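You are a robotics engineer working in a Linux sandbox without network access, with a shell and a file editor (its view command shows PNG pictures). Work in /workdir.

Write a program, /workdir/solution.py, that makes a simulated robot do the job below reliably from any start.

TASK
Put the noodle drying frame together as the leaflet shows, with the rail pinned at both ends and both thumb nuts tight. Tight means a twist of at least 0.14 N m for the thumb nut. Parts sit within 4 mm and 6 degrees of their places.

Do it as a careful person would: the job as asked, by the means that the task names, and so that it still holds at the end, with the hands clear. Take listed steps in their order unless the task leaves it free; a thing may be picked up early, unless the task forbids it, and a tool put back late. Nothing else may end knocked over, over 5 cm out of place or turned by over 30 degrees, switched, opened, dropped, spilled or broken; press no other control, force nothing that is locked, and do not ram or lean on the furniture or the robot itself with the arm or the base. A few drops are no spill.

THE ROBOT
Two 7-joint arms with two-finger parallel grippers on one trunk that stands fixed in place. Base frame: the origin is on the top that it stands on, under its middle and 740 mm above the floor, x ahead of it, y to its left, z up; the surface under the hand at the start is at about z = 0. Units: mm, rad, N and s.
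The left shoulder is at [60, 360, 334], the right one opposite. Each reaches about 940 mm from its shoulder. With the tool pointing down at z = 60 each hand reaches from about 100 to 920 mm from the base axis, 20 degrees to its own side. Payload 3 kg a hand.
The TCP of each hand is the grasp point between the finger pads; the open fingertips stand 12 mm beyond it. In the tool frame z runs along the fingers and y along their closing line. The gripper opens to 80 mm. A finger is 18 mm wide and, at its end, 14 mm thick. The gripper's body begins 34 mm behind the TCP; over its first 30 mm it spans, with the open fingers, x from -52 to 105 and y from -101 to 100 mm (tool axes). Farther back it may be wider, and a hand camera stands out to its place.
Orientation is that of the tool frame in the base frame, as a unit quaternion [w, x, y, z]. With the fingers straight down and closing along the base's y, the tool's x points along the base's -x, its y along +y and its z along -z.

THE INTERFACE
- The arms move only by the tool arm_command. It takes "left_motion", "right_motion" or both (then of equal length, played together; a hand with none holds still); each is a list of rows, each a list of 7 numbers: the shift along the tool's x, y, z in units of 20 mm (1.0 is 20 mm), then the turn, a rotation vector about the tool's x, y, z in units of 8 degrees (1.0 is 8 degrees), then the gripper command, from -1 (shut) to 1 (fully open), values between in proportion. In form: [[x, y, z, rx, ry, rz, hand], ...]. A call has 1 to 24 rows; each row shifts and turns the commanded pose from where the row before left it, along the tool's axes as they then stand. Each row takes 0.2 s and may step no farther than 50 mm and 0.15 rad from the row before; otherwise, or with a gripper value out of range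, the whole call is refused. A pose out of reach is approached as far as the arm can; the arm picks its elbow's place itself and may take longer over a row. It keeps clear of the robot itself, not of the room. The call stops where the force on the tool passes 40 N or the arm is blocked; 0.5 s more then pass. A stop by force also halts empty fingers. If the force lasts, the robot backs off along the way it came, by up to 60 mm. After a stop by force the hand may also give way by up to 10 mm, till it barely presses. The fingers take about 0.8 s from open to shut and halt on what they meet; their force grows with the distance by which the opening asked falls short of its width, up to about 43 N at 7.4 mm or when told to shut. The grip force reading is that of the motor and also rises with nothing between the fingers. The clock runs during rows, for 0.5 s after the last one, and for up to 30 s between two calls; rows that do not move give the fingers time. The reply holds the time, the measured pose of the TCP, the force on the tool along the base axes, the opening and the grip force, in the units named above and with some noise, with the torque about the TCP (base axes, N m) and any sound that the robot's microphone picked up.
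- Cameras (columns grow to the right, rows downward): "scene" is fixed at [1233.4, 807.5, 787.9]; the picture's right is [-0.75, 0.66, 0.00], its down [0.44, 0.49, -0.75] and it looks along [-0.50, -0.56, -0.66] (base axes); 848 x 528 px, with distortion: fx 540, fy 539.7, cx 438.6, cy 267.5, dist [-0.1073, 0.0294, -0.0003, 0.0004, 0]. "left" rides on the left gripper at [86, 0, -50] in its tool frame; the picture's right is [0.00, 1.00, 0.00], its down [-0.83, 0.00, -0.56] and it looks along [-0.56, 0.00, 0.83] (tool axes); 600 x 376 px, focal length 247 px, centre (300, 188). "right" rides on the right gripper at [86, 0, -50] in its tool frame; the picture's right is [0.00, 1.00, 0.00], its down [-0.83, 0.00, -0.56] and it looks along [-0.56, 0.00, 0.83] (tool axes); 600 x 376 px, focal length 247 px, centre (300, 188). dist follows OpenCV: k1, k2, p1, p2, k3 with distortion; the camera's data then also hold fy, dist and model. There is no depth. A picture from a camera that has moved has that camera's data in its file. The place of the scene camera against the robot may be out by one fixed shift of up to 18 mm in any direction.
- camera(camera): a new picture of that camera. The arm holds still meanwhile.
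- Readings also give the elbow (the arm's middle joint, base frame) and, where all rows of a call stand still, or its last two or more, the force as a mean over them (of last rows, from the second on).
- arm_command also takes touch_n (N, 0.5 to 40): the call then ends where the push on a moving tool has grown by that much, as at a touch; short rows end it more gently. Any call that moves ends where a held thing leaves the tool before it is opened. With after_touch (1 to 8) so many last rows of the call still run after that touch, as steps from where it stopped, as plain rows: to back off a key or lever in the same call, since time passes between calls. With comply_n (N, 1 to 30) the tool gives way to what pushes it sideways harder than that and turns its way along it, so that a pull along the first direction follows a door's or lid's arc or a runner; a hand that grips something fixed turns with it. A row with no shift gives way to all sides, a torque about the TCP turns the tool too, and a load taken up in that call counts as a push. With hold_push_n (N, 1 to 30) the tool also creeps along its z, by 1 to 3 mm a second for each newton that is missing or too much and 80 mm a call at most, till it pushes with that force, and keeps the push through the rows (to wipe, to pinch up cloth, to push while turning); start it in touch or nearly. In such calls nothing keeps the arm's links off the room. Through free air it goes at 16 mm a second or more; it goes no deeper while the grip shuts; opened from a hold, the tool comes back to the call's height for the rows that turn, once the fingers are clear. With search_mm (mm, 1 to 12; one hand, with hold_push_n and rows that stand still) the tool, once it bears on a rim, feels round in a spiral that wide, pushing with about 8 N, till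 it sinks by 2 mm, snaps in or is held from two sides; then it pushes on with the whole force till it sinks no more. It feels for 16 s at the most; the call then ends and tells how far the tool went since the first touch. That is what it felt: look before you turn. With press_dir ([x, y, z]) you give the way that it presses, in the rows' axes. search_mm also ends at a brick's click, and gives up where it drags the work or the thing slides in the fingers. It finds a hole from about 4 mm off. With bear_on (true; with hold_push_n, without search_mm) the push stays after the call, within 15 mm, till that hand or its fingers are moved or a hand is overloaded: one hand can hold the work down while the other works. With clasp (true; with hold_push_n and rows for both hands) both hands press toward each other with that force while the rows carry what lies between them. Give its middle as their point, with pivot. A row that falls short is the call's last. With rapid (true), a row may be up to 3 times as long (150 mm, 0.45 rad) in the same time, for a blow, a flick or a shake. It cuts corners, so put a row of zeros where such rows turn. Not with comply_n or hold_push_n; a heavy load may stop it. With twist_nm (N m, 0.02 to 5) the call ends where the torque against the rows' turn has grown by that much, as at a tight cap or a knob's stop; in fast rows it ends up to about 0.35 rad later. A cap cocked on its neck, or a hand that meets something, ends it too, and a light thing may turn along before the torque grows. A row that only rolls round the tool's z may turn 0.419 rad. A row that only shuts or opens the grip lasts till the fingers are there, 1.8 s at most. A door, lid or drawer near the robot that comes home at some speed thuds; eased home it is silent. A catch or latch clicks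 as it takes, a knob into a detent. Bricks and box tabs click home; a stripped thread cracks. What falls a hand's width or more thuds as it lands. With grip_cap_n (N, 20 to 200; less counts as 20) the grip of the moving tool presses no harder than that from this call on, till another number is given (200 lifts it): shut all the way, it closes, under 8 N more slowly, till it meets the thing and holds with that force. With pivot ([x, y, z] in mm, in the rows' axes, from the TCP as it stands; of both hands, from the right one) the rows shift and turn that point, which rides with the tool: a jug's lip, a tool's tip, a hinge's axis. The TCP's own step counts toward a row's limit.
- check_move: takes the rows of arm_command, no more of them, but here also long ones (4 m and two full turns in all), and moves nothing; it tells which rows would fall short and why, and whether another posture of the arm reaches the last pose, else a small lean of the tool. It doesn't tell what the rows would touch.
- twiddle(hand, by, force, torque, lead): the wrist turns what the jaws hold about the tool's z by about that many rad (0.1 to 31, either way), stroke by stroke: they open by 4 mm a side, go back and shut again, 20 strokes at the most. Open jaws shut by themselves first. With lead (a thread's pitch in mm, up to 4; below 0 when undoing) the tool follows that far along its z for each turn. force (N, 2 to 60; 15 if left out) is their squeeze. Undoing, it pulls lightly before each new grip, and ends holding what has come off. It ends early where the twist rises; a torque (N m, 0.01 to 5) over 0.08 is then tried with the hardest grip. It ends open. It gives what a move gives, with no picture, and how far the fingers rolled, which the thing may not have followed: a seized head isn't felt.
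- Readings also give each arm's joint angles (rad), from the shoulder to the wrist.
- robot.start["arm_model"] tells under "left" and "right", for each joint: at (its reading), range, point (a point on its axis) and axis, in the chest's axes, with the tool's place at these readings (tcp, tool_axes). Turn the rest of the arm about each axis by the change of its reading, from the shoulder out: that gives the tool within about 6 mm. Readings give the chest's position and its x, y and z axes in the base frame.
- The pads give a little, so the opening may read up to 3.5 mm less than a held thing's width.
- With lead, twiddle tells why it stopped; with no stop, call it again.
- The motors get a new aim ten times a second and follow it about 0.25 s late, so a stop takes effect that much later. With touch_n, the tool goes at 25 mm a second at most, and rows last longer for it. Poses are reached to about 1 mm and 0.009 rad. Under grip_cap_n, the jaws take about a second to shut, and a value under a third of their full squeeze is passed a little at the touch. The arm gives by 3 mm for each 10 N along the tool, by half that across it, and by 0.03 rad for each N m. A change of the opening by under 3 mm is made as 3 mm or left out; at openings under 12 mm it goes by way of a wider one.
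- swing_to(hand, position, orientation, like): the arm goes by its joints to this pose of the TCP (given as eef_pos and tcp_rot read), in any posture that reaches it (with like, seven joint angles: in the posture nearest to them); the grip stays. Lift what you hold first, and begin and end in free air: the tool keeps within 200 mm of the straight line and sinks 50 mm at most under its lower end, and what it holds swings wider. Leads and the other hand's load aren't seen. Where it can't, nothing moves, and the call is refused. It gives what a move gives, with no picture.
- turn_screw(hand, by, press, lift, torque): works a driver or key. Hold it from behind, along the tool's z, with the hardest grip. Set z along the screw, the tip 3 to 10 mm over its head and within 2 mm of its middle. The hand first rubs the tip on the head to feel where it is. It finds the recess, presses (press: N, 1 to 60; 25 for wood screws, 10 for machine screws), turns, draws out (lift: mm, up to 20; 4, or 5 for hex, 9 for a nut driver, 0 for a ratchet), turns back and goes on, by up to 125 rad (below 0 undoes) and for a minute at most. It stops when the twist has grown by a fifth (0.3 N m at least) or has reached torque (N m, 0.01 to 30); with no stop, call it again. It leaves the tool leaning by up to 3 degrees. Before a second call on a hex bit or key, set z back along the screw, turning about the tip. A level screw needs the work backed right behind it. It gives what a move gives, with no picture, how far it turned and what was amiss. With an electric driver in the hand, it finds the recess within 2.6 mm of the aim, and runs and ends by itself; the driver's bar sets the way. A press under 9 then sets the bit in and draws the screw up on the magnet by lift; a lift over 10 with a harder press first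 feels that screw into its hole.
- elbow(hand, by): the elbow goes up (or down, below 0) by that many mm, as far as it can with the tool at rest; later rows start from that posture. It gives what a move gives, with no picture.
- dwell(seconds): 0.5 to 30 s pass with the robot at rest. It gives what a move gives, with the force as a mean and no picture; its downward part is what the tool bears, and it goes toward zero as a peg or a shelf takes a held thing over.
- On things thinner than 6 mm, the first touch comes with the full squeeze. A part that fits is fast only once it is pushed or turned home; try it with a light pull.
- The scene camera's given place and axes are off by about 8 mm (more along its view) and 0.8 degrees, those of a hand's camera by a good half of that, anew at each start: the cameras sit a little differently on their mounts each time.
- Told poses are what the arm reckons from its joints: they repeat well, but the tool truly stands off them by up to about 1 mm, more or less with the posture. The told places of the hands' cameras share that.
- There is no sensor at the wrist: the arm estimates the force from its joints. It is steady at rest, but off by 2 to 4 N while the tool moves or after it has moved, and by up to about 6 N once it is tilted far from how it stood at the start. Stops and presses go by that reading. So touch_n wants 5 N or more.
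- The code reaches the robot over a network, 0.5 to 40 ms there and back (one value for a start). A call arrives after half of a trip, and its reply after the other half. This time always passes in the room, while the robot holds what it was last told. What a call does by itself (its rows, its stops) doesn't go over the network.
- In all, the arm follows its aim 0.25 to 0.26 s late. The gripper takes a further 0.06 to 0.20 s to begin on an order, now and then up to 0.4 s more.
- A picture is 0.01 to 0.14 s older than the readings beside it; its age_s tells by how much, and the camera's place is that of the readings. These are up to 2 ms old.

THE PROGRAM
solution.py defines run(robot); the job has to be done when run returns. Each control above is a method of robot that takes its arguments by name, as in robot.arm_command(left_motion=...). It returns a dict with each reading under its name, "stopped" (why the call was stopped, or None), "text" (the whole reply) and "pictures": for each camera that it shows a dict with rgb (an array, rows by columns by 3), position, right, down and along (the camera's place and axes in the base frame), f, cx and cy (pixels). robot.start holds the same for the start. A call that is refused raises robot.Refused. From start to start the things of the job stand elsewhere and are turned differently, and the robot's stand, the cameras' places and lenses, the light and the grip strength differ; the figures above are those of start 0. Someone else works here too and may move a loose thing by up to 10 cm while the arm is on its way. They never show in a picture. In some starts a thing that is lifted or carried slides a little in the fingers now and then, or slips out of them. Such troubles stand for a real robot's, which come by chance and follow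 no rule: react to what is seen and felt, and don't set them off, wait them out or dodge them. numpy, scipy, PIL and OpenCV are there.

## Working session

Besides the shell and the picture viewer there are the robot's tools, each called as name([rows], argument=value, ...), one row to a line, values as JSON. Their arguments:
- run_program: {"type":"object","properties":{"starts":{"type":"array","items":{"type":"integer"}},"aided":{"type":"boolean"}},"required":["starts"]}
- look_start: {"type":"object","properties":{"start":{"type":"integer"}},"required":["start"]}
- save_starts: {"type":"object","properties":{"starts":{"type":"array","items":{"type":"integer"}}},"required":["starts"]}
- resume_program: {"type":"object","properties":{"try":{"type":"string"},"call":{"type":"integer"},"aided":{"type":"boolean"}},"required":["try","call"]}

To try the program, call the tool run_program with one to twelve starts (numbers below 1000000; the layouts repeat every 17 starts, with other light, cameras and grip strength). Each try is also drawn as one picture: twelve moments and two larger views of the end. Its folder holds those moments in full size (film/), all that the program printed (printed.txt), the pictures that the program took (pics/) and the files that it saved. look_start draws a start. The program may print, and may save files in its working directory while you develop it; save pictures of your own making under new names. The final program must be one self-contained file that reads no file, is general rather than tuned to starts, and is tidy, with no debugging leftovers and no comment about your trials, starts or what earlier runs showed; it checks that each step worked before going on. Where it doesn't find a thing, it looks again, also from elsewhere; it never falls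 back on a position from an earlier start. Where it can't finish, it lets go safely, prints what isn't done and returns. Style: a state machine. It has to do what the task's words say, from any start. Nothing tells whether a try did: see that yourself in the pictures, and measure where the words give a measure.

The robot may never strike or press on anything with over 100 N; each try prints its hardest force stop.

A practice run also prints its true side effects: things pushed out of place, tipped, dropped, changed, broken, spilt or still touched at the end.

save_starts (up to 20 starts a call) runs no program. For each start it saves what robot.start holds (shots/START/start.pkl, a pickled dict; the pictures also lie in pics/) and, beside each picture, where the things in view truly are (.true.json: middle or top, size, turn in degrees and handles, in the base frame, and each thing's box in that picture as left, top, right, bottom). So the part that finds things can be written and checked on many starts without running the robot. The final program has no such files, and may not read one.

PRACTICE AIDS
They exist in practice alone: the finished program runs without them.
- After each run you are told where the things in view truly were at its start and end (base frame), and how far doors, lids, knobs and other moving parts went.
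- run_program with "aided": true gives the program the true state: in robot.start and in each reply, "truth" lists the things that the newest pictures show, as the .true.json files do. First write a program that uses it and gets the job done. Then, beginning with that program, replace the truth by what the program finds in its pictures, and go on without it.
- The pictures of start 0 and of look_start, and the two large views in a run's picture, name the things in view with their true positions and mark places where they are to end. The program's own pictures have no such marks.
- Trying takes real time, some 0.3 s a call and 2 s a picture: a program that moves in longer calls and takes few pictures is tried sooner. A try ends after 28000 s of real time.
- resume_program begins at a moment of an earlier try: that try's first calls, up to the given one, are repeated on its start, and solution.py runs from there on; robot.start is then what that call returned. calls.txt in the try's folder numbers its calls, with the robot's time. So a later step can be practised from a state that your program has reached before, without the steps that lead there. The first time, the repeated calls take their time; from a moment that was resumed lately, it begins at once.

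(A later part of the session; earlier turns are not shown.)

```bash
cd /workdir && cat src/h_picking.py
```

```text
# ----------------------------------------------------------------------------
# Choosing a grip and picking a part up
# ----------------------------------------------------------------------------

def handling(**values):
    return SimpleNamespace(**values)


ANY_WAY_ROUND = [turn(Z, a) for a in range(0, 360, 15)]
END_FOR_END = [pose(), turn(Z, 180)]


def grips(stations, tilts):
    return [(station, tilt) for station in stations for tilt in tilts]


# centre and axis: where and along what the part is gripped; grips: how far from there, and
# with what tilt, the best first; reaching: more grips, good enough to move it nearer;
# bite: how far the fingertips reach below the centre; slack: opening over its width
HANDLING = {
    "upright": handling(centre=(0, 0, 55), axis=Z, bite=6, slack=(14, 8), symmetry=END_FOR_END,
                        grips=grips([0], (20, 15, 10, 0)), reaching=grips((0, 40), (0, -20, -40))),
    "rail": handling(centre=(0, 0, 0), axis=X, bite=8, slack=(14, 8),
                     symmetry=END_FOR_END + [turn(X, 180), turn(Y, 180)],
                     grips=grips([12 - RAIL_END], (25, 20, 15)), reaching=grips((0, 60), (0, -25))),
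    "arm": handling(centre=(0, 0, 11), axis=Y, bite=8, slack=(14, 8), symmetry=END_FOR_END,
                    grips=grips([0], (0, -12, 12, -24, 24)), reaching=grips((47, 77), (0, -25, -40))),
    "pin": handling(centre=(0, 0, 10), axis=Z, bite=6, slack=(14, 8), symmetry=ANY_WAY_ROUND,
                    grips=[(8.5, -60), (9.5, -52), (8.5, -67), (-5, 20), (-5, 10)], reaching=grips([0], (0, -30, -45))),
    "nut": handling(centre=(0, 0, 8), axis=Z, bite=4, slack=(14, 8), symmetry=ANY_WAY_ROUND,
                    grips=[(0, 0)], reaching=grips([0], (-15, 15, -25, -35, -45))),
    "rod": handling(centre=(0, 0, 0), axis=X, bite=5, slack=(12, 5), symmetry=END_FOR_END,
                    grips=grips((0, 30, 60), (0, -15, 15, -30)), reaching=grips([100], (0, -30))),
}
HOVER = 45.0
RETREAT = 40.0


def fingertip_depth(tilt):
    """How far the lowest corner of the fingers stands under the TCP."""
    return 12 * np.cos(np.radians(tilt)) + 9 * abs(np.sin(np.radians(tilt)))


def width_of(part, grip):
    """The part's width between the fingers of a tool whose pose is given in the part's axes."""
    if part.kind in ("pin", "nut", "rod"):
        return {"pin": 18.0, "nut": 24.8, "rod": 12.0}[part.kind]
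    return float(np.ptp(carry(inverse(grip), corners(part.shape.hull).reshape(-1, 3))[:, 1]))


def grip_groups(part, choices):
    """Groups of equivalent tool poses on a resting part, each with its cost."""
    h, T = HANDLING[part.kind], part.world()
    centre, axis = carry(T, h.centre), T[:3, :3] @ h.axis
    standing = abs(axis[2]) > 0.7
    yaws = [heading(T[:3, 0]) + np.arange(0, 360, 15)] if standing else [[heading(axis)], [heading(-axis)]]
    for (k, (station, tilt)), group in itertools.product(enumerate(choices), yaws):
        height = max(centre[2] - h.bite, 2.5) + fingertip_depth(tilt)
        yield 0.3 * k, [shift(*centre[:2], height) @ turn(Z, yaw) @ shift(station, 0, 0)
                        @ tool_turn(0, tilt) for yaw in group]


def best_route(hand, routes, opening, obstacles, near=None, tries=14):
    """Of the routes of the tool, the one that the arm follows best: cost, index, first posture."""
    routes = np.array(routes)
    bulk = hand.arm.hand_bulk(opening).moved(routes)
    gaps = bulk.gaps(obstacles, 8)
    costs = np.where(gaps.min((1, 2)) > 0.8, (8 - gaps[..., :len(hand.arm.palm)].min((1, 2))) / 8, np.inf)
    usable = np.flatnonzero(np.isfinite(costs))
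    if not len(usable):
        return np.inf, None, None
    strain, joints = hand.arm.postures(routes[usable], obstacles, near, tries)
    best = np.argmin(strain + costs[usable])
    return strain[best] + costs[usable[best]], usable[best], joints[best, 0]


def tool_routes(part, grip, paths):
    """The tool's routes that take a part so gripped along one of the paths, any way round."""
    routes = [[T @ S @ grip for T in path] for path in paths for S in HANDLING[part.kind].symmetry]
    return [route + [route[-1] @ shift(0, 0, -RETREAT)] for route in routes]


def pick_options(place, part, choices):
    """Yields the ways in which a hand can take a resting part."""
    obstacles = place.obstacles(ignoring=[part])
    own = part.shape.hull.moved(part.world())
    for hand, (cost, tools) in itertools.product(place.hands.values(), list(grip_groups(part, choices))):
        width = width_of(part, inverse(part.world()) @ tools[0])
        if hand.arm.palm.moved(tools[0]).gaps(own).min() < 0.5:
            continue
        routes = [[shift(0, 0, rise) @ tool for rise in (HOVER + 10, 25, 12, 0)] for tool in tools]
        for k, slack in enumerate(HANDLING[part.kind].slack):
            strain, best, joints = best_route(hand, routes, width + slack, obstacles, hand.joints)
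            if np.isfinite(strain):
                yield SimpleNamespace(cost=cost + strain + k, hand=hand, part=part, width=width, opening=width + slack,
                                      grip=inverse(part.world()) @ tools[best], joints=joints, rest=None)
                break


def best_option(place, options, paths):
    """Of the ways to take a part, the best from which the hand can go on along one of the paths."""
    best = None
    for option in sorted(options, key=lambda o: o.cost):
        if best is None or option.cost < best.cost:
            routes = tool_routes(option.part, option.grip, paths)
            cost = option.cost + best_route(option.hand, routes, option.width + 5, place.obstacles([option.part]))[0]
            if np.isfinite(cost) and (best is None or cost < best.cost):
                best = SimpleNamespace(**{**vars(option), "cost": cost})
    return best


def plan_pick(place, part, paths):
    return best_option(place, pick_options(place, part, HANDLING[part.kind].grips), paths)


IN_HAND = (0.5, 0.3, 0.5, 0.25, 0.3, 0.25)      # leeway of a held part, in the tool's axes
SLID = (3, 0.4, 3, 0.4, 4, 0.4)                 # the same once it has slid


def between_pads(part, local):
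    """A held part's pose once the pads have squared and centred it."""
    h = HANDLING[part.kind]
    if part.kind in ("pin", "nut", "rod"):
        axis = local[:3, :3] @ h.axis
        square = aligned(axis, axis * (1, 0, 1))
    else:
        across = local[:3, np.abs(local[1, :3]).argmax()]
        square = aligned(across, Y * np.sign(across[1]))
    local = square @ local
    return shift(0, -carry(local, h.centre)[1], 0) @ local


def search_close(views, part, others, spans):
    """A search in close views, which do not show the ends of a rod."""
    before = part.local
    search(views, part, others, spans)
    if part.kind == "rod":
        part.local = part.local @ shift((inverse(part.local) @ before)[0, 3], 0, 0)


def pick_up(place, plan):
    """Takes a part as planned, after a close look at it, and lifts it."""
    hand, part = plan.hand, plan.part
    place.park(place.other(hand))
    hand.set_fingers(OPEN)
    place.travel(hand, plan.joints, shift(0, 0, HOVER + 10) @ part.world() @ plan.grip)
    views = [place.picture(hand.name), place.picture("scene")]
    search_close(views[:1], part, place.parts, (4, 4, 0, 0, 0, 0))
    fit(views[:1], [part], {part: (1.5, 1.5, 0.7, 0.1, 0.1, 2)}, place.parts)
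    if place.check_loose(views, part.local[:3, 3]):
        raise Trouble("something has been moved")
    tool = part.world() @ plan.grip
    hand.opening = plan.opening
    hand.glide(shift(0, 0, HOVER) @ tool, rest=3)
    if hand.glide(shift(0, 0, 18) @ tool, tool, step=9, rest=1):
        raise Trouble(f"the hand met something over the {part.kind}")
    hand.set_fingers(0)
    if abs(hand.gap - plan.width + 1.5) > 3.5:
        hand.set_fingers(plan.opening)
        hand.glide(shift(0, 0, HOVER) @ hand.aim)
        raise Trouble(f"the fingers missed the {part.kind}")
    part.attach(hand.name, between_pads(part, inverse(hand.pose) @ part.local))
    hand.load, hand.held_width = part, hand.gap
    hand.glide(shift(0, 0, 10) @ hand.aim, shift(0, 0, HOVER + 10) @ hand.aim, step=15)


def check_grip(place, hand, views):
    """Finds how the held part sits in the fingers, also where it has slid; tells whether it could."""
    part = hand.load
    first = fit(views, [part], {part: IN_HAND}, place.parts)
    if first.share[part] < 0.85:
        slid = Part(part.kind, part.anchor, hand.name)
        others = [p for p in place.parts if p is not part]
        search_close(views, slid, others, (14, 0, 14, 0, 20, 0))
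        second = fit(views, [slid], {slid: SLID}, others)
        if second.amount[slid] > 1.15 * first.amount[part] + 2:
            print('SLID',six(part.local),six(slid.local),first.share[part],second.share[slid],file=LOG)
            part.attach(hand.name, slid.local)
            return not second.absent[slid]
    print('  grip',part.kind,round(first.share[part],2),round(first.amount[part]),file=LOG)
    return not first.absent[part]


def let_go(hand, slack):
    """Opens the fingers a little and draws the hand back."""
    part, hand.load = hand.load, None
    hand.set_fingers(max(hand.gap, width_of(part, inverse(part.local))) + slack)
    hand.glide(hand.aim @ shift(0, 0, -15), hand.aim @ shift(0, 0, -RETREAT), step=12)


def bring(place, hand, paths):
    """Carries the held part to the start of the best path; tells which one that is and
    relabels the part so that it follows the path as it stands."""
    part = hand.load
    symmetry = HANDLING[part.kind].symmetry
    routes = tool_routes(part, inverse(part.local), paths)
    cost, best, joints = best_route(hand, routes, hand.gap + 5, place.obstacles_for(hand), hand.joints, 40)
    if not np.isfinite(cost):
        raise Trouble(f"the {part.kind} cannot be brought to its place as it is held")
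    part.attach(hand.name, part.local @ inverse(symmetry[best % len(symmetry)]))
    place.travel(hand, joints, routes[best][0])
    return best // len(symmetry)


def set_down_path(rest):
    return [shift(0, 0, rise) @ rest for rise in (HOVER, 20, 0)]


def spare_rests(place, part):
    """Poses in which a part would rest on bare table with room round it, the handiest first."""
    rest = RESTS[part.kind][1 if part.kind == "rod" else 0]
    inner = cv2.erode(cv2.dilate(place.bare_table.astype(np.uint8), np.ones((11, 11))), np.ones((35, 35)))
    spots = ground(REACH, 4)[::9, ::9][inner[::9, ::9] > 0]
    yaws = (0,) if part.kind in ("pin", "nut") else range(0, 360 if part.kind == "upright" else 180, 45)
    rests = np.array([shift(spot) @ turn(Z, yaw) @ rest for spot in spots for yaw in yaws])
    others = Boxes.joined([p.shape.hull.moved(p.world()) for p in place.parts if p is not part and p.parent not in HANDS])
    room = part.shape.hull.moved(rests).gaps(others, 80).min(1)
    stretch = np.min([np.linalg.norm(rests[:, :2, 3] - h.arm.points[0, :2], axis=1) for h in place.hands.values()], 0)
    way = np.linalg.norm(rests[:, :2, 3] - part.world(place.tools())[:2, 3], axis=1)
    chosen = []
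    for k in np.argsort(way / 4 + 2 * np.maximum(np.abs(stretch - 570) - 110, 0) - 2 * room):
        outline = carry(rests[k], corners(part.shape.hull).reshape(-1, 3))[:, :2]
        if (room[k] > 35 and sample(inner, (outline - np.array(REACH)[:, 0]) / 4).all()
                and not any(distance < 90 and angle < 20 for distance, angle in (apart(rests[k], T) for T in chosen))):
            chosen.append(rests[k])
            if len(chosen) == 60:
                break
    return chosen


def plan_relay(place, part, paths, future=None, limit=np.inf):
    """A way to move a part to a spot from which it can be taken along one of the paths
    for less than the limit, once things stand as they do in the future workplace."""
    h, future = HANDLING[part.kind], copy.copy(future or place)
    options = list(pick_options(place, part, h.grips + h.reaching))
    others = [p for p in future.parts if p is not part]
    plans = []
    for rest in spare_rests(place, part) if options else ():
        future.parts = others + [Part(part.kind, rest)]
        plan = best_option(place, options, [set_down_path(rest)])
        onward = plan and plan_pick(future, future.parts[-1], paths)
        if onward and onward.cost < limit:
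            plan.rest, plan.cost = rest, plan.cost + onward.cost
            plans.append(plan)
            if len(plans) == 4:
                break
    return min(plans, key=lambda plan: plan.cost, default=None)


def set_down(place, hand, rests):
    """Puts the held part down on the table in one of the poses."""
    part = hand.load
    rest = rests[bring(place, hand, [set_down_path(T) for T in rests])]
    seen = check_grip(place, hand, [place.picture(hand.name)])
    tool = rest @ inverse(part.local)
    stopped = hand.glide(shift(0, 0, -1) @ tool, step=4, touch_n=7, rest=1)
    if seen and stopped and hand.pose[2, 3] > tool[2, 3] + 4:
        hand.glide(shift(0, 0, HOVER) @ tool, step=12)
        place.bare_table &= np.linalg.norm(ground(REACH, 4) - rest[:3, 3], axis=2) > 60
        raise Trouble(f"something is in the way where the {part.kind} was to be put down")
    let_go(hand, 12)
    part.attach(None, rest)
    if not seen:
        place.forget(part)
```

```bash
cd /workdir && cat src/i_joining.py
```

```text
# ----------------------------------------------------------------------------
# Putting parts into the frame
# ----------------------------------------------------------------------------

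# Leeway of the plank on the table and of each part in its place
PLAY = {
    "plank": (1.5, 1.5, 0.7, 0.05, 0.05, 0.4),
    "upright": (0.4, 0.4, 0.4, 1, 1, 1),
    "rail": (1.5, 0.8, 0.5, 1, 0.3, 0.3),
    "pin": (0.5, 0.5, 0.5, 1, 1, 0.1),
    "arm": (0.4, 0.4, 0.4, 1, 1, 1.2),
    "nut": (0.3, 0.3, 1, 0.5, 0.5, 0.1),
    "rod": (2, 1.5, 1, 0.1, 0.4, 0.5),
}

# Heights over the seat at which the part is looked at (hover), starts to go in (depth) and
# stops (end); peek: how far it is held aside at first to show its place; corner: the corner
# that goes in first, leaning by lean degrees, dip deep and aside by lead, before it is slid
# home and set straight
ENTRIES = {
    "upright": handling(hover=41, depth=TENON, end=0, peek=5, corner=(8, 15, -TENON), lean=8, dip=2.2, lead=-1.3),
    "arm": handling(hover=50, depth=20, end=0, peek=45, corner=(8.5, 10.5, 0), lean=11, dip=1.8, lead=1.3),
    "pin": handling(hover=42, depth=30, end=0, peek=20, corner=None),
    "nut": handling(hover=27, depth=15, end=6, peek=0, corner=None),
    "rod": handling(hover=34, depth=10, end=0, peek=0, corner=None),
}
PIVOTING = (0.7, 0.3, 0.7, 0.25, 1.2, 0.25)                     # leeway of the rail in the fingers
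NUDGES = ((0, 0), (0, 0), (0, -1), (0, 1), (1, 0), (-1, 0))     # aims of one try after another
PITCH = 1.0              # of the studs' thread
TIGHT = 0.22             # N m, the twist that the nuts are tightened with
ASTRAY = 2.7             # how far from its place a part is set right
AWKWARD = 3.5            # cost of a plan that is worth avoiding
RAIL_SHORT = 22.0        # how far short of its place the rail's first stroke ends


class Slot:
    """A place in the frame: on which other place's part it sits, and where."""

    def __init__(self, kind, host, offset):
        self.kind, self.host, self.offset, self.part = kind, host, offset, None

    def seat(self):
        return self.host.part.world() @ self.offset

    def fill(self, part, offset=pose()):
        self.part = part
        part.attach(self.host.part, self.offset @ offset)

    def error(self):
        """How far the part stands from its place."""
        return (inverse(self.offset) @ self.part.local)[:3, 3]


def frame_slots(plank):
    """The places in the leaflet's order."""
    base = SimpleNamespace(part=plank)
    uprights = [Slot("upright", base, shift(side * POST_X, 0, PLANK_TOP)) for side in both(1)]
    rail = Slot("rail", base, shift(0, 0, PLANK_TOP + WINDOW))
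    height = PLANK_TOP + SHOULDER + NOTCH_FLOOR + ROD_RADIUS
    return (uprights + [rail] + [Slot("pin", rail, shift(side * PIN_X, 0, 8)) for side in both(1)]
            + [Slot("arm", host, shift(0, 0, SHOULDER)) for host in uprights]
            + [Slot("nut", host, shift(0, 0, SHOULDER + ARM_TOP)) for host in uprights]
            + [Slot("rod", base, shift(0, y, height)) for y in NOTCHES])


def measure_frame(place, views, hand=None, wider=None):
    """Fits the frame as far as it is built, and what the hand holds, to the views."""
    plank, built = place.plank, place.built()
    for part in built:
        if part.kind in ("rail", "rod"):
            part.anchor = part.anchor @ shift((inverse(part.anchor) @ part.local)[0, 3], 0, 0)
    free = {p: PLAY[p.kind] for p in [plank] + built}
    if hand and hand.load:
        free[hand.load] = IN_HAND
    free.update(wider or {})
    parts = list(free)
    free.update({v.tools[v.mount.parent]: (1, 1, 1, 0.15, 0.15, 0.15) for v in views
                 if v.mount.parent and not (hand and v.mount is hand.mount)})
    plank.local = levelled(plank.local)
    before = {node: node.local for node in free}

    def restore(poses):
        for node in free:
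            node.local = poses[node]

    result = fit(views, parts, free, place.parts)
    if result.share[plank] < 0.85:
        fitted = {node: node.local for node in free}
        restore(before)
        search(views, plank, place.parts, (24, 24, 0, 0, 0, 6))
        second = fit(views, parts, free, place.parts)
        if sum(second.amount.values()) > 1.1 * sum(result.amount.values()):
            print('FRAME MOVED',six(before[plank]),six(plank.local),file=LOG)
            result = second
        else:
            restore(fitted)
    if result.absent[plank]:
        print('LOST FRAME',result.share[plank],result.amount[plank],file=LOG)
        restore(before)
        raise Trouble("the frame is not where it was")
    return result


def entry_paths(kind):
    """The ways in, as poses of the part relative to its seat: from where it is looked
    at, over the rim, and on till it sits."""
    e, paths = ENTRIES[kind], []
    for sx, sy in itertools.product(both(1), both(1)) if e.corner else ((1, 1), (-1, 1)):
        start = [shift(-sx * e.peek, 0, e.hover), shift(0, 0, e.hover)]
        if not e.corner:
            paths.append(start + [shift(0, 0, e.depth + 3), shift(0, 0, e.depth - 5), shift(0, 0, e.end)])
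            continue

        def leaning(share, aside, height):
            lean = pose(spin(np.radians(e.lean * share) * np.array([-sy, sx, 0])))
            return shift(sx * aside, sy * aside, e.depth + height) @ about(np.multiply(e.corner, (sx, sy, 1)), lean)

        home = -np.sign(e.lead)
        paths.append(start + [leaning(1, e.lead, 4), leaning(1, e.lead, -e.dip), leaning(1, home * 1.3, -e.dip),
                              leaning(0.5, home * 1.3, -e.dip - 1), leaning(0, home * 1.2, -e.dip - 3),
                              leaning(0, home, -e.dip - 7), shift(sx * home * 0.7, sy * home * 0.7, 0)])
    return paths


def paths_to(slot):
    if slot.kind == "rail":
        stroke = np.linspace(-RAIL_END - POST_X - 45, -RAIL_SHORT, 8)
        return [[slot.seat() @ S @ shift(x, 0, 0) for x in stroke] for S in END_FOR_END]
    return [[slot.seat() @ T for T in path] for path in entry_paths(slot.kind)]


def foresee(place, kind):
    """The workplace as it will be when a kind of part is due, and that kind's slots."""
    future, slots = copy.copy(place), frame_slots(place.plank)
    earlier = list(itertools.takewhile(lambda slot: slot.kind != kind, slots))
    for slot in earlier:
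        slot.fill(Part(slot.kind, pose()))
    future.parts = [p for p in place.parts if all(p.kind != s.kind for s in earlier)] + [s.part for s in earlier]
    return future, [slot for slot in slots if slot.kind == kind]


def pairings(place, slots):
    """Shares loose parts out among slots: (part, slot, plan), without a plan where it is out of reach."""
    parts = place.loose(slots[0].kind)
    plans = [[plan_pick(place, part, paths_to(slot)) for slot in slots] for part in parts]
    costs = np.reshape([[plan.cost if plan else 30.0 for plan in row] for row in plans], (len(parts), len(slots)))
    return [(parts[i], slots[j], plans[i][j]) for i, j in zip(*linear_sum_assignment(costs))]


def plan_fetching(place):
    """A way to move nearer, before the frame is in the way, a part that would be hard to reach."""
    for kind in ("nut", "pin", "arm"):
        future, slots = foresee(place, kind)
        for part, slot, direct in pairings(future, slots):
            if not direct or direct.cost > AWKWARD:
                plan = plan_relay(place, part, paths_to(slot), future, direct.cost - 1 if direct else np.inf)
                if plan:
                    return plan
    return None


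def plan_step(place, slots):
    """The way to fill one of the slots, the harder of two first, else to bring a part nearer."""
    for first in range(0, len(slots), 2):
        ready = [(plan, slot) for _, slot, plan in pairings(place, slots[first:first + 2]) if plan]
        if ready:
            return (min if len(slots) > 2 else max)(ready, key=lambda pair: pair[0].cost)
    for slot, part in itertools.product(slots, place.loose(slots[0].kind)):
        plan = plan_relay(place, part, paths_to(slot))
        if plan:
            return plan, None
    raise Trouble(f"no {slots[0].kind} can be taken to its place")


def lower_into(place, hand, slot):
    """Brings the held part to its slot and sets it in from above."""
    part, entry = hand.load, ENTRIES[slot.kind]
    path = entry_paths(slot.kind)[bring(place, hand, paths_to(slot))]

    def tools(poses):
        return [slot.seat() @ T @ inverse(part.local) for T in poses]

    def height():
        return (inverse(slot.seat()) @ hand.pose @ part.local)[2, 3]

    for attempt in range(4):
        views = [place.picture(hand.name)]
        if not check_grip(place, hand, views):
            raise Trouble(f"the {part.kind} does not sit in the fingers as it should")
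        if slot.host.part.kind == "upright":
            search(views, slot.host.part, place.parts, (0, 0, 0, 1.5, 2, 0))
        r=measure_frame(place, views, hand)
        print('  aim',{p.kind:round(float(s),2) for p,s in r.share.items()},'inhand',six(part.local),'seat',six(slot.seat()),'host',six(slot.host.part.local),file=LOG)
        hand.glide(*tools(path[1:3]), step=10, rest=1)
        force = hand.force
        stopped = hand.glide(*tools(path[3:-1]), step=1.6, touch_n=16)
        print('entered',slot.kind,bool(stopped),(inverse(slot.seat()) @ hand.pose @ part.local)[:3,3].round(1),hand.force-force,file=LOG)
        if not stopped and height() < path[-2][2, 3] + 1.5:
            hand.glide(shift(0, 0, -0.8) @ tools(path[-1:])[0], step=4, touch_n=10)
            print('home',(inverse(slot.seat()) @ hand.pose @ part.local)[:3,3].round(1),hand.force-force,file=LOG)
            if height() < entry.end + 2.5:
                return
        hand.glide(shift(0, 0, entry.hover - height()) @ hand.aim, *tools(path[:1]), step=8)
    raise Trouble(f"the {slot.kind} does not go in")


def seat(place, hand, slot):
    """Lets go of a part that is in its slot and checks that it sits there."""
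    part = hand.load
    let_go(hand, 5 if slot.kind == "rod" else 10)
    slot.fill(part)
    hand.set_fingers(OPEN)
    views = [place.picture(hand.name), place.picture("scene")]
    result = measure_frame(place, views, hand, {part: np.add(PLAY[part.kind], (0, 0, 2, 0, 0, 0))})
    print('seated',part.kind,six(inverse(slot.offset)@part.local),{p.kind:round(s,2) for p,s in result.share.items()},round(result.share[part],2),six(place.plank.local),file=LOG)
    if result.absent[part] or slot.error()[2] > ASTRAY:
        raise Trouble(f"the {part.kind} does not sit in its place")


def screw_on(place, hand, slot):
    """Turns the held nut, which is on its stud, down till it is tight."""
    nut = hand.load
    grip, height = inverse(nut.local), (inverse(slot.seat()) @ hand.pose @ nut.local)[2, 3]
    roll = heading((inverse(slot.seat()) @ hand.pose @ inverse(DOWN))[:3, 0])
    hand.load, stops = None, 0
    slot.fill(nut, shift(0, 0, height))
    for _ in range(10):
        reply = hand.call("twiddle", hand=hand.name, by=4 * np.pi, lead=PITCH, torque=TIGHT)
        hand.aim, hand.opening = hand.pose, hand.gap
        rolled = reply.get("fingers rolled", 0.0)
        slot.fill(nut, shift(0, 0, max(0, height - PITCH * rolled / (2 * np.pi))))
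        r=measure_frame(place, [place.picture(hand.name)], hand)
        height = slot.error()[2]
        print('  screwed',rolled,round(height,2),{p.kind:round(float(s),2) for p,s in r.share.items()},truths(place.robot,'nut'),file=LOG)
        stops = stops + 1 if reply["stopped"] and (not stops or rolled < 1) else 0
        if stops >= 2 and height < 1.5:
            hand.glide(shift(0, 0, RETREAT) @ hand.aim, step=12)
            return
        hand.glide(slot.seat() @ shift(0, 0, max(height, 0) + grip[2, 3]) @ tool_turn(roll, 0), step=3, rest=1)
    raise Trouble("the nut does not get tight")


def thread_rail(place, hand, slot):
    """Slides the held rail through both windows while the other hand watches from the far end."""
    part, watcher = hand.load, place.other(hand)
    way = END_FOR_END[bring(place, hand, paths_to(slot))]
    line = slot.seat() @ way
    place.unseen = part.shape.hull.moved(line)
    place.view_of(watcher, line[:3, 3], [slanted(heading(-line[:3, 0]) + aside, slant)
                                         for aside in (-55, -35, 35, 55) for slant in (75, 60)], 300)
    place.unseen = Boxes()

    def rail_at(x=None):
        """The point of the rail's axis that is so far along its place, else its tip."""
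        rail = inverse(slot.seat() @ way) @ hand.pose @ part.local
        return carry(rail, (RAIL_END if x is None else x - rail[0, 3]) * X)

    def look():
        views = [place.picture(camera) for camera in (hand.name, watcher.name, "scene")]
        check_grip(place, hand, views)
        r=measure_frame(place, views, hand, {part: PIVOTING})
        part.anchor = part.local
        print('  look',{p.kind:round(float(s),2) for p,s in r.share.items()},'tip',rail_at(),'w1',rail_at(-POST_X)[1:],'inhand',six(part.local),'plank',six(place.plank.local),file=LOG)

    def move_tip(*tip):
        """Once the rail is well through the first window, it is steered about that."""
        bearing = np.r_[-POST_X, np.clip(rail_at(-POST_X)[1:], -2, 2)]
        rail = shift(tip) @ aligned(X, tip - bearing if tip[0] > 0 else X) @ shift(-RAIL_END, 0, 0)
        return hand.glide(slot.seat() @ way @ rail @ inverse(part.local), step=8, rest=1)

    def slides_to(*tip):
        """Moves the tip on; tells whether the frame stayed where it was."""
        before = place.plank.local
        stopped = move_tip(*tip)
        look()
        return not stopped and length((place.plank.local - before)[:2, 3]) < 2.5

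    def passes(face):
        for aside in NUDGES:
            aim = np.array(aside) * 1.5
            for _ in range(3):
                slides_to(face - 20, *aim)
                slides_to(face - 6, *aim)
                if length(rail_at()[1:] - aim) < 1.1:
                    break
            if slides_to(face + 11, *aim):
                return True
        return False

    look()
    if not (passes(-POST_X - 8) and all(slides_to(x, 0, 0) or slides_to(x + 5, 0, 0) for x in (-70, -20, 35))
            and passes(POST_X - 8)):
        move_tip(-POST_X - 45, 0, 0)
        raise Trouble("the rail does not go through the windows")
    move_tip(RAIL_END - RAIL_SHORT, 0, 0)
    let_go(hand, 14)
    slot.fill(part, way @ shift(-RAIL_SHORT, 0, 0))


def centre_rail(place, hand, slot):
    """Takes the rail by the end that it was pushed in by, and slides it to the middle."""
    part, watcher = slot.part, place.other(hand)
    grip = inverse(part.world()) @ hand.aim
    grip = shift(-RAIL_END - 5, 0, fingertip_depth(25) - 8) @ pose(grip[:3, :3])
    for _ in range(5):
        views = [place.picture(camera) for camera in (hand.name, watcher.name, "scene")]
        search(views, part, place.parts, (8, 0, 0, 0, 0, 0))
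        r=measure_frame(place, views, hand)
        push = (inverse(part.local) @ slot.offset)[0, 3] - 1
        print('  centre',push+1,{p.kind:round(float(s),2) for p,s in r.share.items()},six(part.local),file=LOG)
        if abs(push) < 1.2:
            return
        tool = part.world() @ grip
        hand.glide(tool @ shift(0, 0, -RETREAT), tool, step=9, rest=1)
        hand.set_fingers(0)
        part.local = part.local @ shift(push, 0, 0)
        hand.glide(part.world() @ grip, step=4, rest=1)
        hand.set_fingers(34)
        hand.glide(hand.aim @ shift(0, 0, -RETREAT), step=12)
    raise Trouble("the rail does not stay in the middle")


# ----------------------------------------------------------------------------
# Checking the frame
# ----------------------------------------------------------------------------

def look_at_frame(place):
    """Pictures of the frame from over both of its ends and from the scene camera."""
    frame, views = place.plank.local, []
    for side in both(1):
        outward = side * frame[:3, 0]
        directions = [slanted(heading(-outward) + aside, slant) for aside in (-40, 0, 40) for slant in (25, 40)]
        for hand in sorted(place.hands.values(), key=lambda h: (h.parked, -h.side * outward[1])):
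            try:
                place.park(place.other(hand))
                views.append(place.view_of(hand, carry(frame, (side * 40, 0, 170)), directions, 300))
                break
            except Trouble:
                continue
    return views + [place.picture("scene")]


def locate_frame(place, views):
    """Finds the plank, with all that is on it, also where it has been moved."""
    plank, before = place.plank, place.plank.local
    if merit(views, plank, place.parts, PLAY["plank"]) > 0.8:
        return
    others = [p for p in place.parts if p is not plank and p not in place.built()]
    trials = []
    for T in [before] + [T for view in views for _, T in guesses(view, plank.shape, pose(), around(before, 150), others, 2)]:
        plank.local = T if T[:3, 0] @ before[:3, 0] > 0 else T @ turn(Z, 180)
        search(views, plank, place.parts, (30, 30, 0, 0, 0, 5))
        trials.append((merit(views, plank, place.parts, FLAT), plank.local))
    score, plank.local = max(trials, key=lambda trial: trial[0])
    print('LOCATE',six(before),six(plank.local),np.round([t[0] for t in trials],2),file=LOG)
    if score < CONVINCING:
        plank.local = before
        raise Trouble("the plank is not in view")


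def inspect_frame(place, slots):
    """Measures the frame afresh; tells which of the filled slots have lost their
    parts and which have them out of place."""
    height = max(corners(p.shape.hull.moved(p.world()))[..., 2].max() for p in [place.plank] + place.built())
    place.unseen = Boxes.spanning((both(210), both(160), (0, height))).moved(place.plank.local)
    views = look_at_frame(place)
    locate_frame(place, views)
    place.unseen = Boxes()
    for slot in slots:
        if slot.kind in ("rod", "rail"):
            search(views, slot.part, place.parts, (45, 0, 0, 0, 0, 0))
    result = measure_frame(place, views)
    place.check_loose(views)
    gone = []
    for slot in slots:
        colour, shown = colour_fit(views, slot.part, place.parts)
        print('  inspect',slot.kind,six(inverse(slot.offset)@slot.part.local),round(result.share[slot.part],2),round(result.amount[slot.part]),np.round([colour,shown],2),file=LOG)
        if shown > 0.3 and np.sqrt(colour * result.share[slot.part]) < 0.55:
            gone.append(slot)
    print('  plank',six(place.plank.local),result.share[place.plank],file=LOG)
    return gone, [slot for slot in slots if slot not in gone and length(slot.error()) > ASTRAY]
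```

```bash
cd /workdir && cat src/j_job.py harness.py xj.py; cat off.py dev.py sv.py; cat ll.sh sm.sh lg.sh
```

```text
# ----------------------------------------------------------------------------
# The job as a state machine: each state does one step and returns the next state
# ----------------------------------------------------------------------------

class Job:
    PATIENCE = 8        # troubles in a row after which the job is given up
    CORRECTIONS = 5     # inspections that may find fault with the frame

    def __init__(self, robot):
        self.robot, self.place = robot, Workplace(robot)
        self.slots, self.slot, self.plan = [], None, None
        self.troubles = self.fetches = self.corrections = 0
        self.inspected = False

    def run(self, state):
        while state:
            try:
                print('STATE',state.__name__,file=LOG)
                state = state()
            except (Trouble, self.robot.Refused) as trouble:
                print(f"Trouble: {trouble}.")
                print('TROUBLE',trouble,file=LOG)
                self.troubles += 1
                state = self.recover if self.troubles <= self.PATIENCE else self.give_up

    def empty(self):
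        return [slot for slot in self.slots if not slot.part]

    def holder(self):
        return next((hand for hand in self.place.hands.values() if hand.load), None)

    def survey(self):
        self.place.survey(self.troubles)
        self.slots, self.troubles = frame_slots(self.place.plank), 0
        return self.choose

    def choose(self):
        place, empty = self.place, self.empty()
        if not empty:
            return self.finish if self.inspected else self.inspect
        if self.holder():
            return self.join if self.slot in empty and self.troubles < 2 else self.put_aside
        if place.last_seen is not None or any(place.missing(slot.kind) for slot in empty):
            place.seek()
        self.plan, self.slot = empty == self.slots and self.fetches < 6 and plan_fetching(place), None
        if self.plan:
            self.fetches += 1
        else:
            self.plan, self.slot = plan_step(place, [slot for slot in empty if slot.kind == empty[0].kind])
        print('PLAN',self.plan.part.kind,self.plan.hand.name,round(self.plan.cost,2),self.plan.part.local[:3,3],six(self.plan.grip),self.plan.rest is not None and self.plan.rest[:3,3],'cpu',round(_time.process_time(),1),file=LOG)
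        return self.pick

    def pick(self):
        pick_up(self.place, self.plan)
        return self.join if self.slot else self.relay

    def relay(self):
        set_down(self.place, self.holder(), [self.plan.rest])
        return self.choose

    def put_aside(self):
        hand = self.holder()
        self.place.park(self.place.other(hand))
        set_down(self.place, hand, spare_rests(self.place, hand.load))
        return self.choose

    def join(self):
        place, hand, slot = self.place, self.holder(), self.slot
        self.inspected = False
        place.park(place.other(hand))
        check_grip(place, hand, [place.picture(hand.name)])
        if slot.kind == "rail":
            thread_rail(place, hand, slot)
            centre_rail(place, hand, slot)
        else:
            lower_into(place, hand, slot)
            (screw_on if slot.kind == "nut" else seat)(place, hand, slot)
        self.troubles = 0
        return self.choose

    def recover(self):
        """Gives up what has slipped out of the fingers; then all is looked at afresh."""
        hand = self.holder()
        if hand and hand.gap < 3:
            self.place.forget(hand.load)
            hand.load = None
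            hand.glide(hand.aim @ shift(0, 0, -RETREAT), step=12)
        elif hand:
            hand.held_width = hand.gap
        return self.inspect if self.slots else self.survey

    def inspect(self):
        place = self.place
        gone, astray = inspect_frame(place, [slot for slot in self.slots if slot.part])
        self.corrections += bool(gone or astray)
        if self.corrections > self.CORRECTIONS:
            return self.give_up
        for slot in gone:
            place.forget(slot.part)
            slot.part = None
        for slot in astray:
            if slot.kind in ("rod", "pin", "arm"):
                slot.part.attach(None, slot.part.world())
                slot.part = None
        self.inspected = not (gone or astray)
        return self.choose

    def finish(self):
        for hand in self.place.hands.values():
            self.place.park(hand)
        print("The frame is together.")

    def give_up(self):
        """Puts down what is held, clears the hands away and tells what is not done."""
        place, hand = self.place, self.holder()
        steps = [self.put_aside] * bool(hand) + [functools.partial(place.park, h) for h in place.hands.values()]
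        for step in steps:
            try:
                step()
            except (Trouble, self.robot.Refused) as trouble:
                print(f"Trouble: {trouble}.")
        undone = [slot.kind for slot in self.slots if not slot.part or length(slot.error()) > ASTRAY]
        print("Not done:", ", ".join(undone) if undone else "the last check of the frame" if self.slots else "all of it")


def run(robot):
    job = Job(robot)
    job.run(job.survey)
import pickle,time as _time
np.set_printoptions(precision=2,suppress=True,linewidth=200)
LOG=open('log.txt','w',buffering=1)
def log(*a): print(*a,file=LOG)
class Spy:
    def __init__(s,robot): s._r=robot; s.start=robot.start; s.Refused=robot.Refused; s.n=0; s.truth={}; s.time=0; s.last=robot.start; s.note(robot.start)
    def note(s,r):
        if r.get('truth'): s.lasttruth=r['truth']
    def __getattr__(s,k):
        f=getattr(s._r,k)
        def g(**a):
            try: r=f(**a)
            except s.Refused as e:
                log('REFUSED',k,e,np.round(a.get('position',0)),np.round(a.get('like',0),2),s.last.get(a.get('hand','left')+'_joint angles')); raise
            s.n+=1; s.note(r)
            if k=='camera':
                log(f'#{s.n} camera',a['camera']); s.pic=r['pictures'][a['camera']]
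            else:
                s.last=r
                h=a.get('hand') or ('left' if 'left_motion' in a else 'right')
                ex={x:(np.round(y,2).tolist() if isinstance(y,(list,float)) else y) for x,y in a.items() if x not in('hand','position','orientation','like','left_motion','right_motion')}
                if k=='arm_command': ex['rows']=len(a[h+'_motion'])
                if k=='swing_to': ex['dq']=round(float(np.abs(np.array(a['like'])-r[h+'_joint angles']).max()),3)
                log(f"#{s.n} t={r['time']:.1f} {k[:5]} {h[0]} {r[h+'_eef_pos']} F{r[h+'_ft_force']} gap {r[h+'_finger_gap']}",ex,('STOP '+r['stopped'].split('): ')[-1][:34]) if r['stopped'] else '')
                extra=[l for l in r['text'].split('\n') if l and not l.startswith(('left_','right_','time','chest','truth','stopped','left joints allow','right joints allow','stops so far'))]
                if extra: log('    ',' | '.join(extra)[:400])
            return r
        return g
def keep(view,name,**more):
    d=dict(rgb=view.rgb,focal=view.focal,centre=view.centre,dist=view.distortion,mount=view.mount.local,owner=view.mount.parent,tools={k:n.local for k,n in view.tools.items()},bulk=(view.bulk.poses,view.bulk.halves,view.bulk.radii),**more)
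    pickle.dump(d,open(name+'.pkl','wb'))
import base64,zlib
_N=[0]
_oldpic=Workplace.picture
def _pic(self,camera):
    v=_oldpic(self,camera); _N[0]+=1; v.name=f'v{_N[0]:03d}{camera[0]}'; log('   =',v.name); VIEWS.append((v,self)); return v
VIEWS=[]
Workplace.picture=_pic
def dump_state(w):
    idx={id(p):k for k,p in enumerate(w.parts)}
    return dict(parts=[(p.kind,p.local.copy(),idx.get(id(p.parent),p.parent if isinstance(p.parent,str) else None),{k:v for k,v in vars(p).items() if k not in('kind','local','parent','shape')}) for p in w.parts],
        hands={n:dict(mount=h.mount.local,told=h.told_mount,aim=h.aim,opening=h.opening,parked=h.parked,held=h.held_width,load=idx.get(id(h.load))) for n,h in w.hands.items()},scene=w.scene_mount.local,colours=w.table_colours,bare=np.packbits(w.bare_table))
def flush():
    for v,w in VIEWS: keep(v,v.name,state=dump_state(w))
    VIEWS.clear()
_oldcall=Hand.call
def _call(self,control,**a):
    flush(); return _oldcall(self,control,**a)
Hand.call=_call
def checkpoint(w,name,**more):
    r=w.robot; st={k:v for k,v in r.start.items() if k not in('pictures','truth','text')}
    st['pictures']={c:{k:v for k,v in p.items() if k!='rgb'} for c,p in r.start['pictures'].items()}
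    pickle.dump(dict(state=dump_state(w),start=st,call=r.n,last={k:v for k,v in r.last.items() if k not in('pictures','truth','text')},**more),open(f'ck_{name}.pkl','wb')); log('CHECKPOINT',name,'call',r.n,'cpu',round(_time.process_time(),1))
def load_state(w,s):
    w.parts=[Part(k,T) for k,T,_,_ in s['parts']]
    for p,(_,_,par,ex) in zip(w.parts,s['parts']): p.parent=w.parts[par] if isinstance(par,int) else par; vars(p).update(ex)
    for p in w.parts:
        if p.parent is not None and p.anchor is None: p.anchor=p.local if isinstance(p.parent,str) else shift(np.sign(p.local[0,3])*POST_X,0,PLANK_TOP)
    w.plank=next((p for p in w.parts if p.kind=='plank'),None)
    for n,d in s['hands'].items():
        h=w.hands[n]; h.mount.local,h.told_mount,h.aim,h.opening,h.parked=d['mount'],d['told'],d['aim'],d['opening'],d['parked']; h.held_width=d.get('held',0); h.load=None if d['load'] is None else w.parts[d['load']]
    w.scene_mount.local=s['scene']; w.table_colours=s['colours']; w.bare_table=np.unpackbits(s['bare'])[:w.bare_table.size].reshape(w.bare_table.shape)>0; w.unseen=Boxes()
def resumed(robot):
    ck=pickle.loads(zlib.decompress(base64.b64decode(CK))); robot.start=ck['start']; robot.n=ck['call']; robot.last=ck['last']
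    w=Workplace(robot); w.read(ck['last']); load_state(w,ck['state']); _N[0]=ck['call']; return w,ck
def slots_of(w):
    slots=frame_slots(w.plank)
    for s in slots:
        if s.host.part is not None:
            c=[p for p in w.parts if p.kind==s.kind and isinstance(p.parent,Part) and length(p.world()[:3,3]-s.seat()[:3,3])<14]
            s.part=c[0] if c else None
    return slots
def truths(robot,*names): return [(t['name'],t['centre'],{k:v for k,v in t.items() if k not in('name','centre','box','size')}) for t in getattr(robot,'lasttruth',[]) if any(n in t['name'] for n in names)]
def six(T): return np.r_[T[:3,3],np.degrees(spin_of(T))].round(2)
_oldread=Workplace.read
TRACK=[]
def _read(self,reply):
    _oldread(self,reply); TRACK.append((getattr(self.robot,'n',0),{n:(h.joints,h.gap) for n,h in self.hands.items()}))
    if 'leant' in reply.get('text','') or reply.get('stopped'):
        for n,h in self.hands.items():
            g=h.arm.link_bulk(h.joints).gaps(self.obstacles(),60)
            if g.min()<30: log('   near',n,h.joints.tolist(),g.round(0))
Workplace.read=_read
def judge(robot):
    things={}
    for c in ('left','right','scene'):
        for t in robot.camera(camera=c).get('truth') or []: things[(t['name'],tuple(t['centre']))]=t
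    things=list(things.values()); pl=[t for t in things if 'plank' in t['name']]
    if not pl: return
    P=inverse(shift(*pl[0]['centre'][:2],0)@turn(Z,pl[0]['yaw']))
    places={'upright':[(s*116,0,119) for s in (-1,1)],'rail':[(0,0,98)],'pin':[(s*134,0,104) for s in (-1,1)],'arm':[(s*116,0,209) for s in (-1,1)],'nut':[(s*116,0,228) for s in (-1,1)],'rod':[(0,y,216) for y in NOTCHES]}
    out=[]
    for k,ps in places.items():
        c=np.array([carry(P,t['centre']) for t in things if t['name'].endswith(k)]).reshape(-1,3)
        out.append(k+' '+' '.join('%.1f'%np.linalg.norm(c-p,axis=1).min() if len(c) else '-' for p in ps))
    log('JUDGE',' | '.join(out),'t',robot.last['time'])
def run(robot):
    robot=Spy(robot)
    try:
        if CK:
            w,ck=resumed(robot); job=Job.__new__(Job); job.place=w; job.slots=slots_of(w); job.slot=job.plan=None; job.troubles=job.fetches=job.corrections=0; job.inspected=False; job.robot=robot; state=job.choose
        else: job=Job(robot); state=job.survey
        old=Job.choose; seen=[None]
        def choose(self):
            n=sum(s.part is not None for s in self.slots)
            if n!=seen[0]:
                if seen[0] is not None or not CK: checkpoint(self.place,'%02d'%n)
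                seen[0]=n
            if n>=STOP and n<15: return None
            return old(self)
        Job.choose=choose
        if CK: state=job.choose
        job.run(state)
        judge(robot)
    finally: flush()
from dev import *
import time
_cwd=os.getcwd(); os.chdir('/tmp'); CK=None; exec(open('/workdir/harness.py').read()); os.chdir(_cwd); LOG=sys.stdout
class Fake: pass
def offline(f):
    ck=pickle.load(open(f,'rb')); r=Fake(); r.start=ck['start']; w=Workplace(r); w.read(ck['last']); load_state(w,ck['state']); return w
def why(hand,route,opening,obst):
    route=np.array(route); g=hand.arm.hand_bulk(opening).moved(route).gaps(obst,8)
    c,q=hand.arm.postures(route[None],obst,None,30); c2,q2=hand.arm.postures(route[None],Boxes(),None,30)
    return 'gaps',g.min(1).round(1),'box',g.argmin(1),'cost',c.round(2),'free',c2.round(2)
import glob,os,pickle,json,sys
_src=''.join(open(f).read()+'\n\n' for f in sorted(glob.glob('/workdir/src/*.py')))
open('/tmp/_all.py','w').write(_src)
exec(compile(_src,'/tmp/_all.py','exec'))
np.set_printoptions(precision=2,suppress=True,linewidth=170)
def pk(f): return pickle.load(open(f,'rb'))['pic']
def load(i): return pickle.load(open(f'/workdir/shots/{i}/start.pkl','rb'))
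def truth(i):
    d={}
    for c in ('scene','left','right'):
        for t in json.load(open(f'/workdir/shots/{i}/pics/000_{c}.true.json'))['things']:
            d[(t['name'],tuple(t['centre']))]=t
    return [d[k] for k in sorted(d)]
def draw(view,parts,sc=2,crop=None):
    im=cv2.resize(view.rgb,None,fx=sc,fy=sc,interpolation=cv2.INTER_CUBIC)
    for p in parts:
        m=view.match(p,parts,1.5)
        px=view.project(carry(p.world(view.tools),m.points))
        for q,e in zip(px,m.errors):
            cv2.circle(im,tuple(int(round(x)) for x in (q+.5)*sc-.5),1,(0,255,0) if abs(e)<.5 else (255,255,0) if abs(e)<1 else (255,0,255),-1)
    if crop: im=im[crop[1]*sc:crop[3]*sc,crop[0]*sc:crop[2]*sc]
    return im
def save(ims,out='/workdir/v/a.png',cols=2):
    h=max(i.shape[0] for i in ims); w=max(i.shape[1] for i in ims)
    ims=[np.pad(i,((0,h-i.shape[0]+2),(0,w-i.shape[1]+2),(0,0))) for i in ims]
    while len(ims)%cols: ims.append(ims[0]*0)
    cv2.imwrite(out,np.vstack([np.hstack(ims[k:k+cols]) for k in range(0,len(ims),cols)])[...,::-1])
def face(view,T,o,eu,ev,u0,u1,v0,v1,s=10,grid=5):
    us=(np.arange(u0*s,u1*s)+0.)/s; vs=np.arange(v0*s,v1*s)/s
    V,U=np.meshgrid(vs,us,indexing='ij')
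    P=carry(T,np.array(o,float)+U[...,None]*np.array(eu,float)+V[...,None]*np.array(ev,float))
    im=cv2.remap(view.rgb,view.project(P).astype('f4'),None,cv2.INTER_CUBIC)
    ov=im.copy(); gu=range(int(np.ceil(u0/grid))*grid,int(u1),grid); gv=range(int(np.ceil(v0/grid))*grid,int(v1),grid)
    for u in gu: ov[:,int((u-u0)*s)]=(0,255,255)
    for v in gv: ov[int((v-v0)*s)]=(0,255,255)
    im=cv2.addWeighted(im,.7,ov,.3,0)
    for u in gu: cv2.putText(im,str(u),(int((u-u0)*s)+1,10),0,.35,(255,255,255),1)
    for v in gv: cv2.putText(im,str(v),(0,int((v-v0)*s)-1),0,.35,(255,255,255),1)
    return im
def kept(f,mounts=None):
    d=pickle.load(open(f,'rb')); mounts={} if mounts is None else mounts
    m=mounts.setdefault(d['owner'],Node(d['mount'],d['owner']))
    v=View(dict(rgb=d['rgb'],f=d['focal'][0],fy=d['focal'][1],cx=d['centre'][0]+.5,cy=d['centre'][1]+.5,dist=d['dist']),m,{k:Node(T) for k,T in d['tools'].items()},Boxes(*d['bulk']))
    v.name=os.path.basename(f)[:-4]; v.extra=d; return v
def fitin(im,w=540):
    return cv2.resize(im,(w,int(w*im.shape[0]/im.shape[1])),interpolation=cv2.INTER_AREA)
def stateparts(s):
    P=[Part(k,T) for k,T,_,_ in s['parts']]
    for p,(_,_,par,ex) in zip(P,s['parts']): p.parent=P[par] if isinstance(par,int) else par
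    return P
def withstate(f):
    v=kept(f); s=v.extra['state']; v.table_colour=s['colours'].get(v.mount.parent or 'scene'); return v,stateparts(s)
"""sv.py run cols width names... : overlay of the saved state on saved views (name! = no overlay)"""
from dev import *
d=sorted(glob.glob('/workdir/runs/*'+sys.argv[1]+'*'))[-1] if sys.argv[1]!='-' else sorted(glob.glob('/workdir/runs/*'))[-1]
ims=[]
for n in sys.argv[4:]:
    crop=None
    if ':' in n: n,c=n.split(':'); crop=[int(x) for x in c.split(',')]
    f=glob.glob(f'{d}/v{int(n.rstrip("!")):03d}?.pkl')[0]; v,P=withstate(f)
    im=draw(v,[] if n.endswith('!') else [p for p in P if p.kind!='leaflet'],4 if crop else 2,crop); im=fitin(im,int(sys.argv[3])); cv2.putText(im,v.name,(3,14),0,.5,(255,255,0),1); ims.append(im)
save(ims,cols=int(sys.argv[2])); print('ok',d)
#!/bin/bash
# ll.sh run from to [width]
d=$(ls -d /workdir/runs/*$1 | tail -1)
sed -n "$2,$3p" $d/log.txt | grep -v -e " camera " | sed -E 's/(left|right) joints allow a turn[^]]*\]( \| )?//' | sed -E "s,np.float64,,g; s, +, ,g; s,\[ ,[,g; s,\. ,.0 ,g; s/\{'rows': ([0-9]+)\}/r\1/; s/\{'dq': [0-9.]+\}//; s/, / /g; s/'//g" | grep -v '^ *$' | cut -c1-${4:-200}
#!/bin/bash
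# sm.sh glob : short summary of runs
for d in /workdir/runs/$1; do echo "== $(basename $d) $(grep -c . $d/calls.txt) calls, last ck $(grep CHECKPOINT $d/log.txt | tail -1 | cut -d' ' -f2-)"; grep -e JUDGE $d/log.txt; grep -A12 Traceback $d/printed.txt | tail -4; grep -n -e TROUBLE -e SLID -e LOOSE -e LOCATE -e "LOST FRAME" -e "FRAME MOVED" -e REFUSED -e leant -e "STOP the arm" -e "entered [a-z]* True" -e sound -e thud $d/log.txt | sed -E 's/(left|right) joints allow a turn[^]]*\]( \| )?//; s, +, ,g' | cut -c1-${2:-170} | head -${3:-14}; done
#!/bin/bash
# lg.sh [run-substring] [tail n] [width]
d=$(ls -d /workdir/runs/*${1#-}* | tail -1); echo $d
grep -v -e " camera " $d/log.txt | sed -E 's/(left|right) joints allow a turn[^]]*\]( \| )?//' | sed -E "s,np.float64,,g; s, +, ,g; s,\[ ,[,g" | grep -v '^ *$' | cut -c1-${3:-230} | tail -${2:-40}
```

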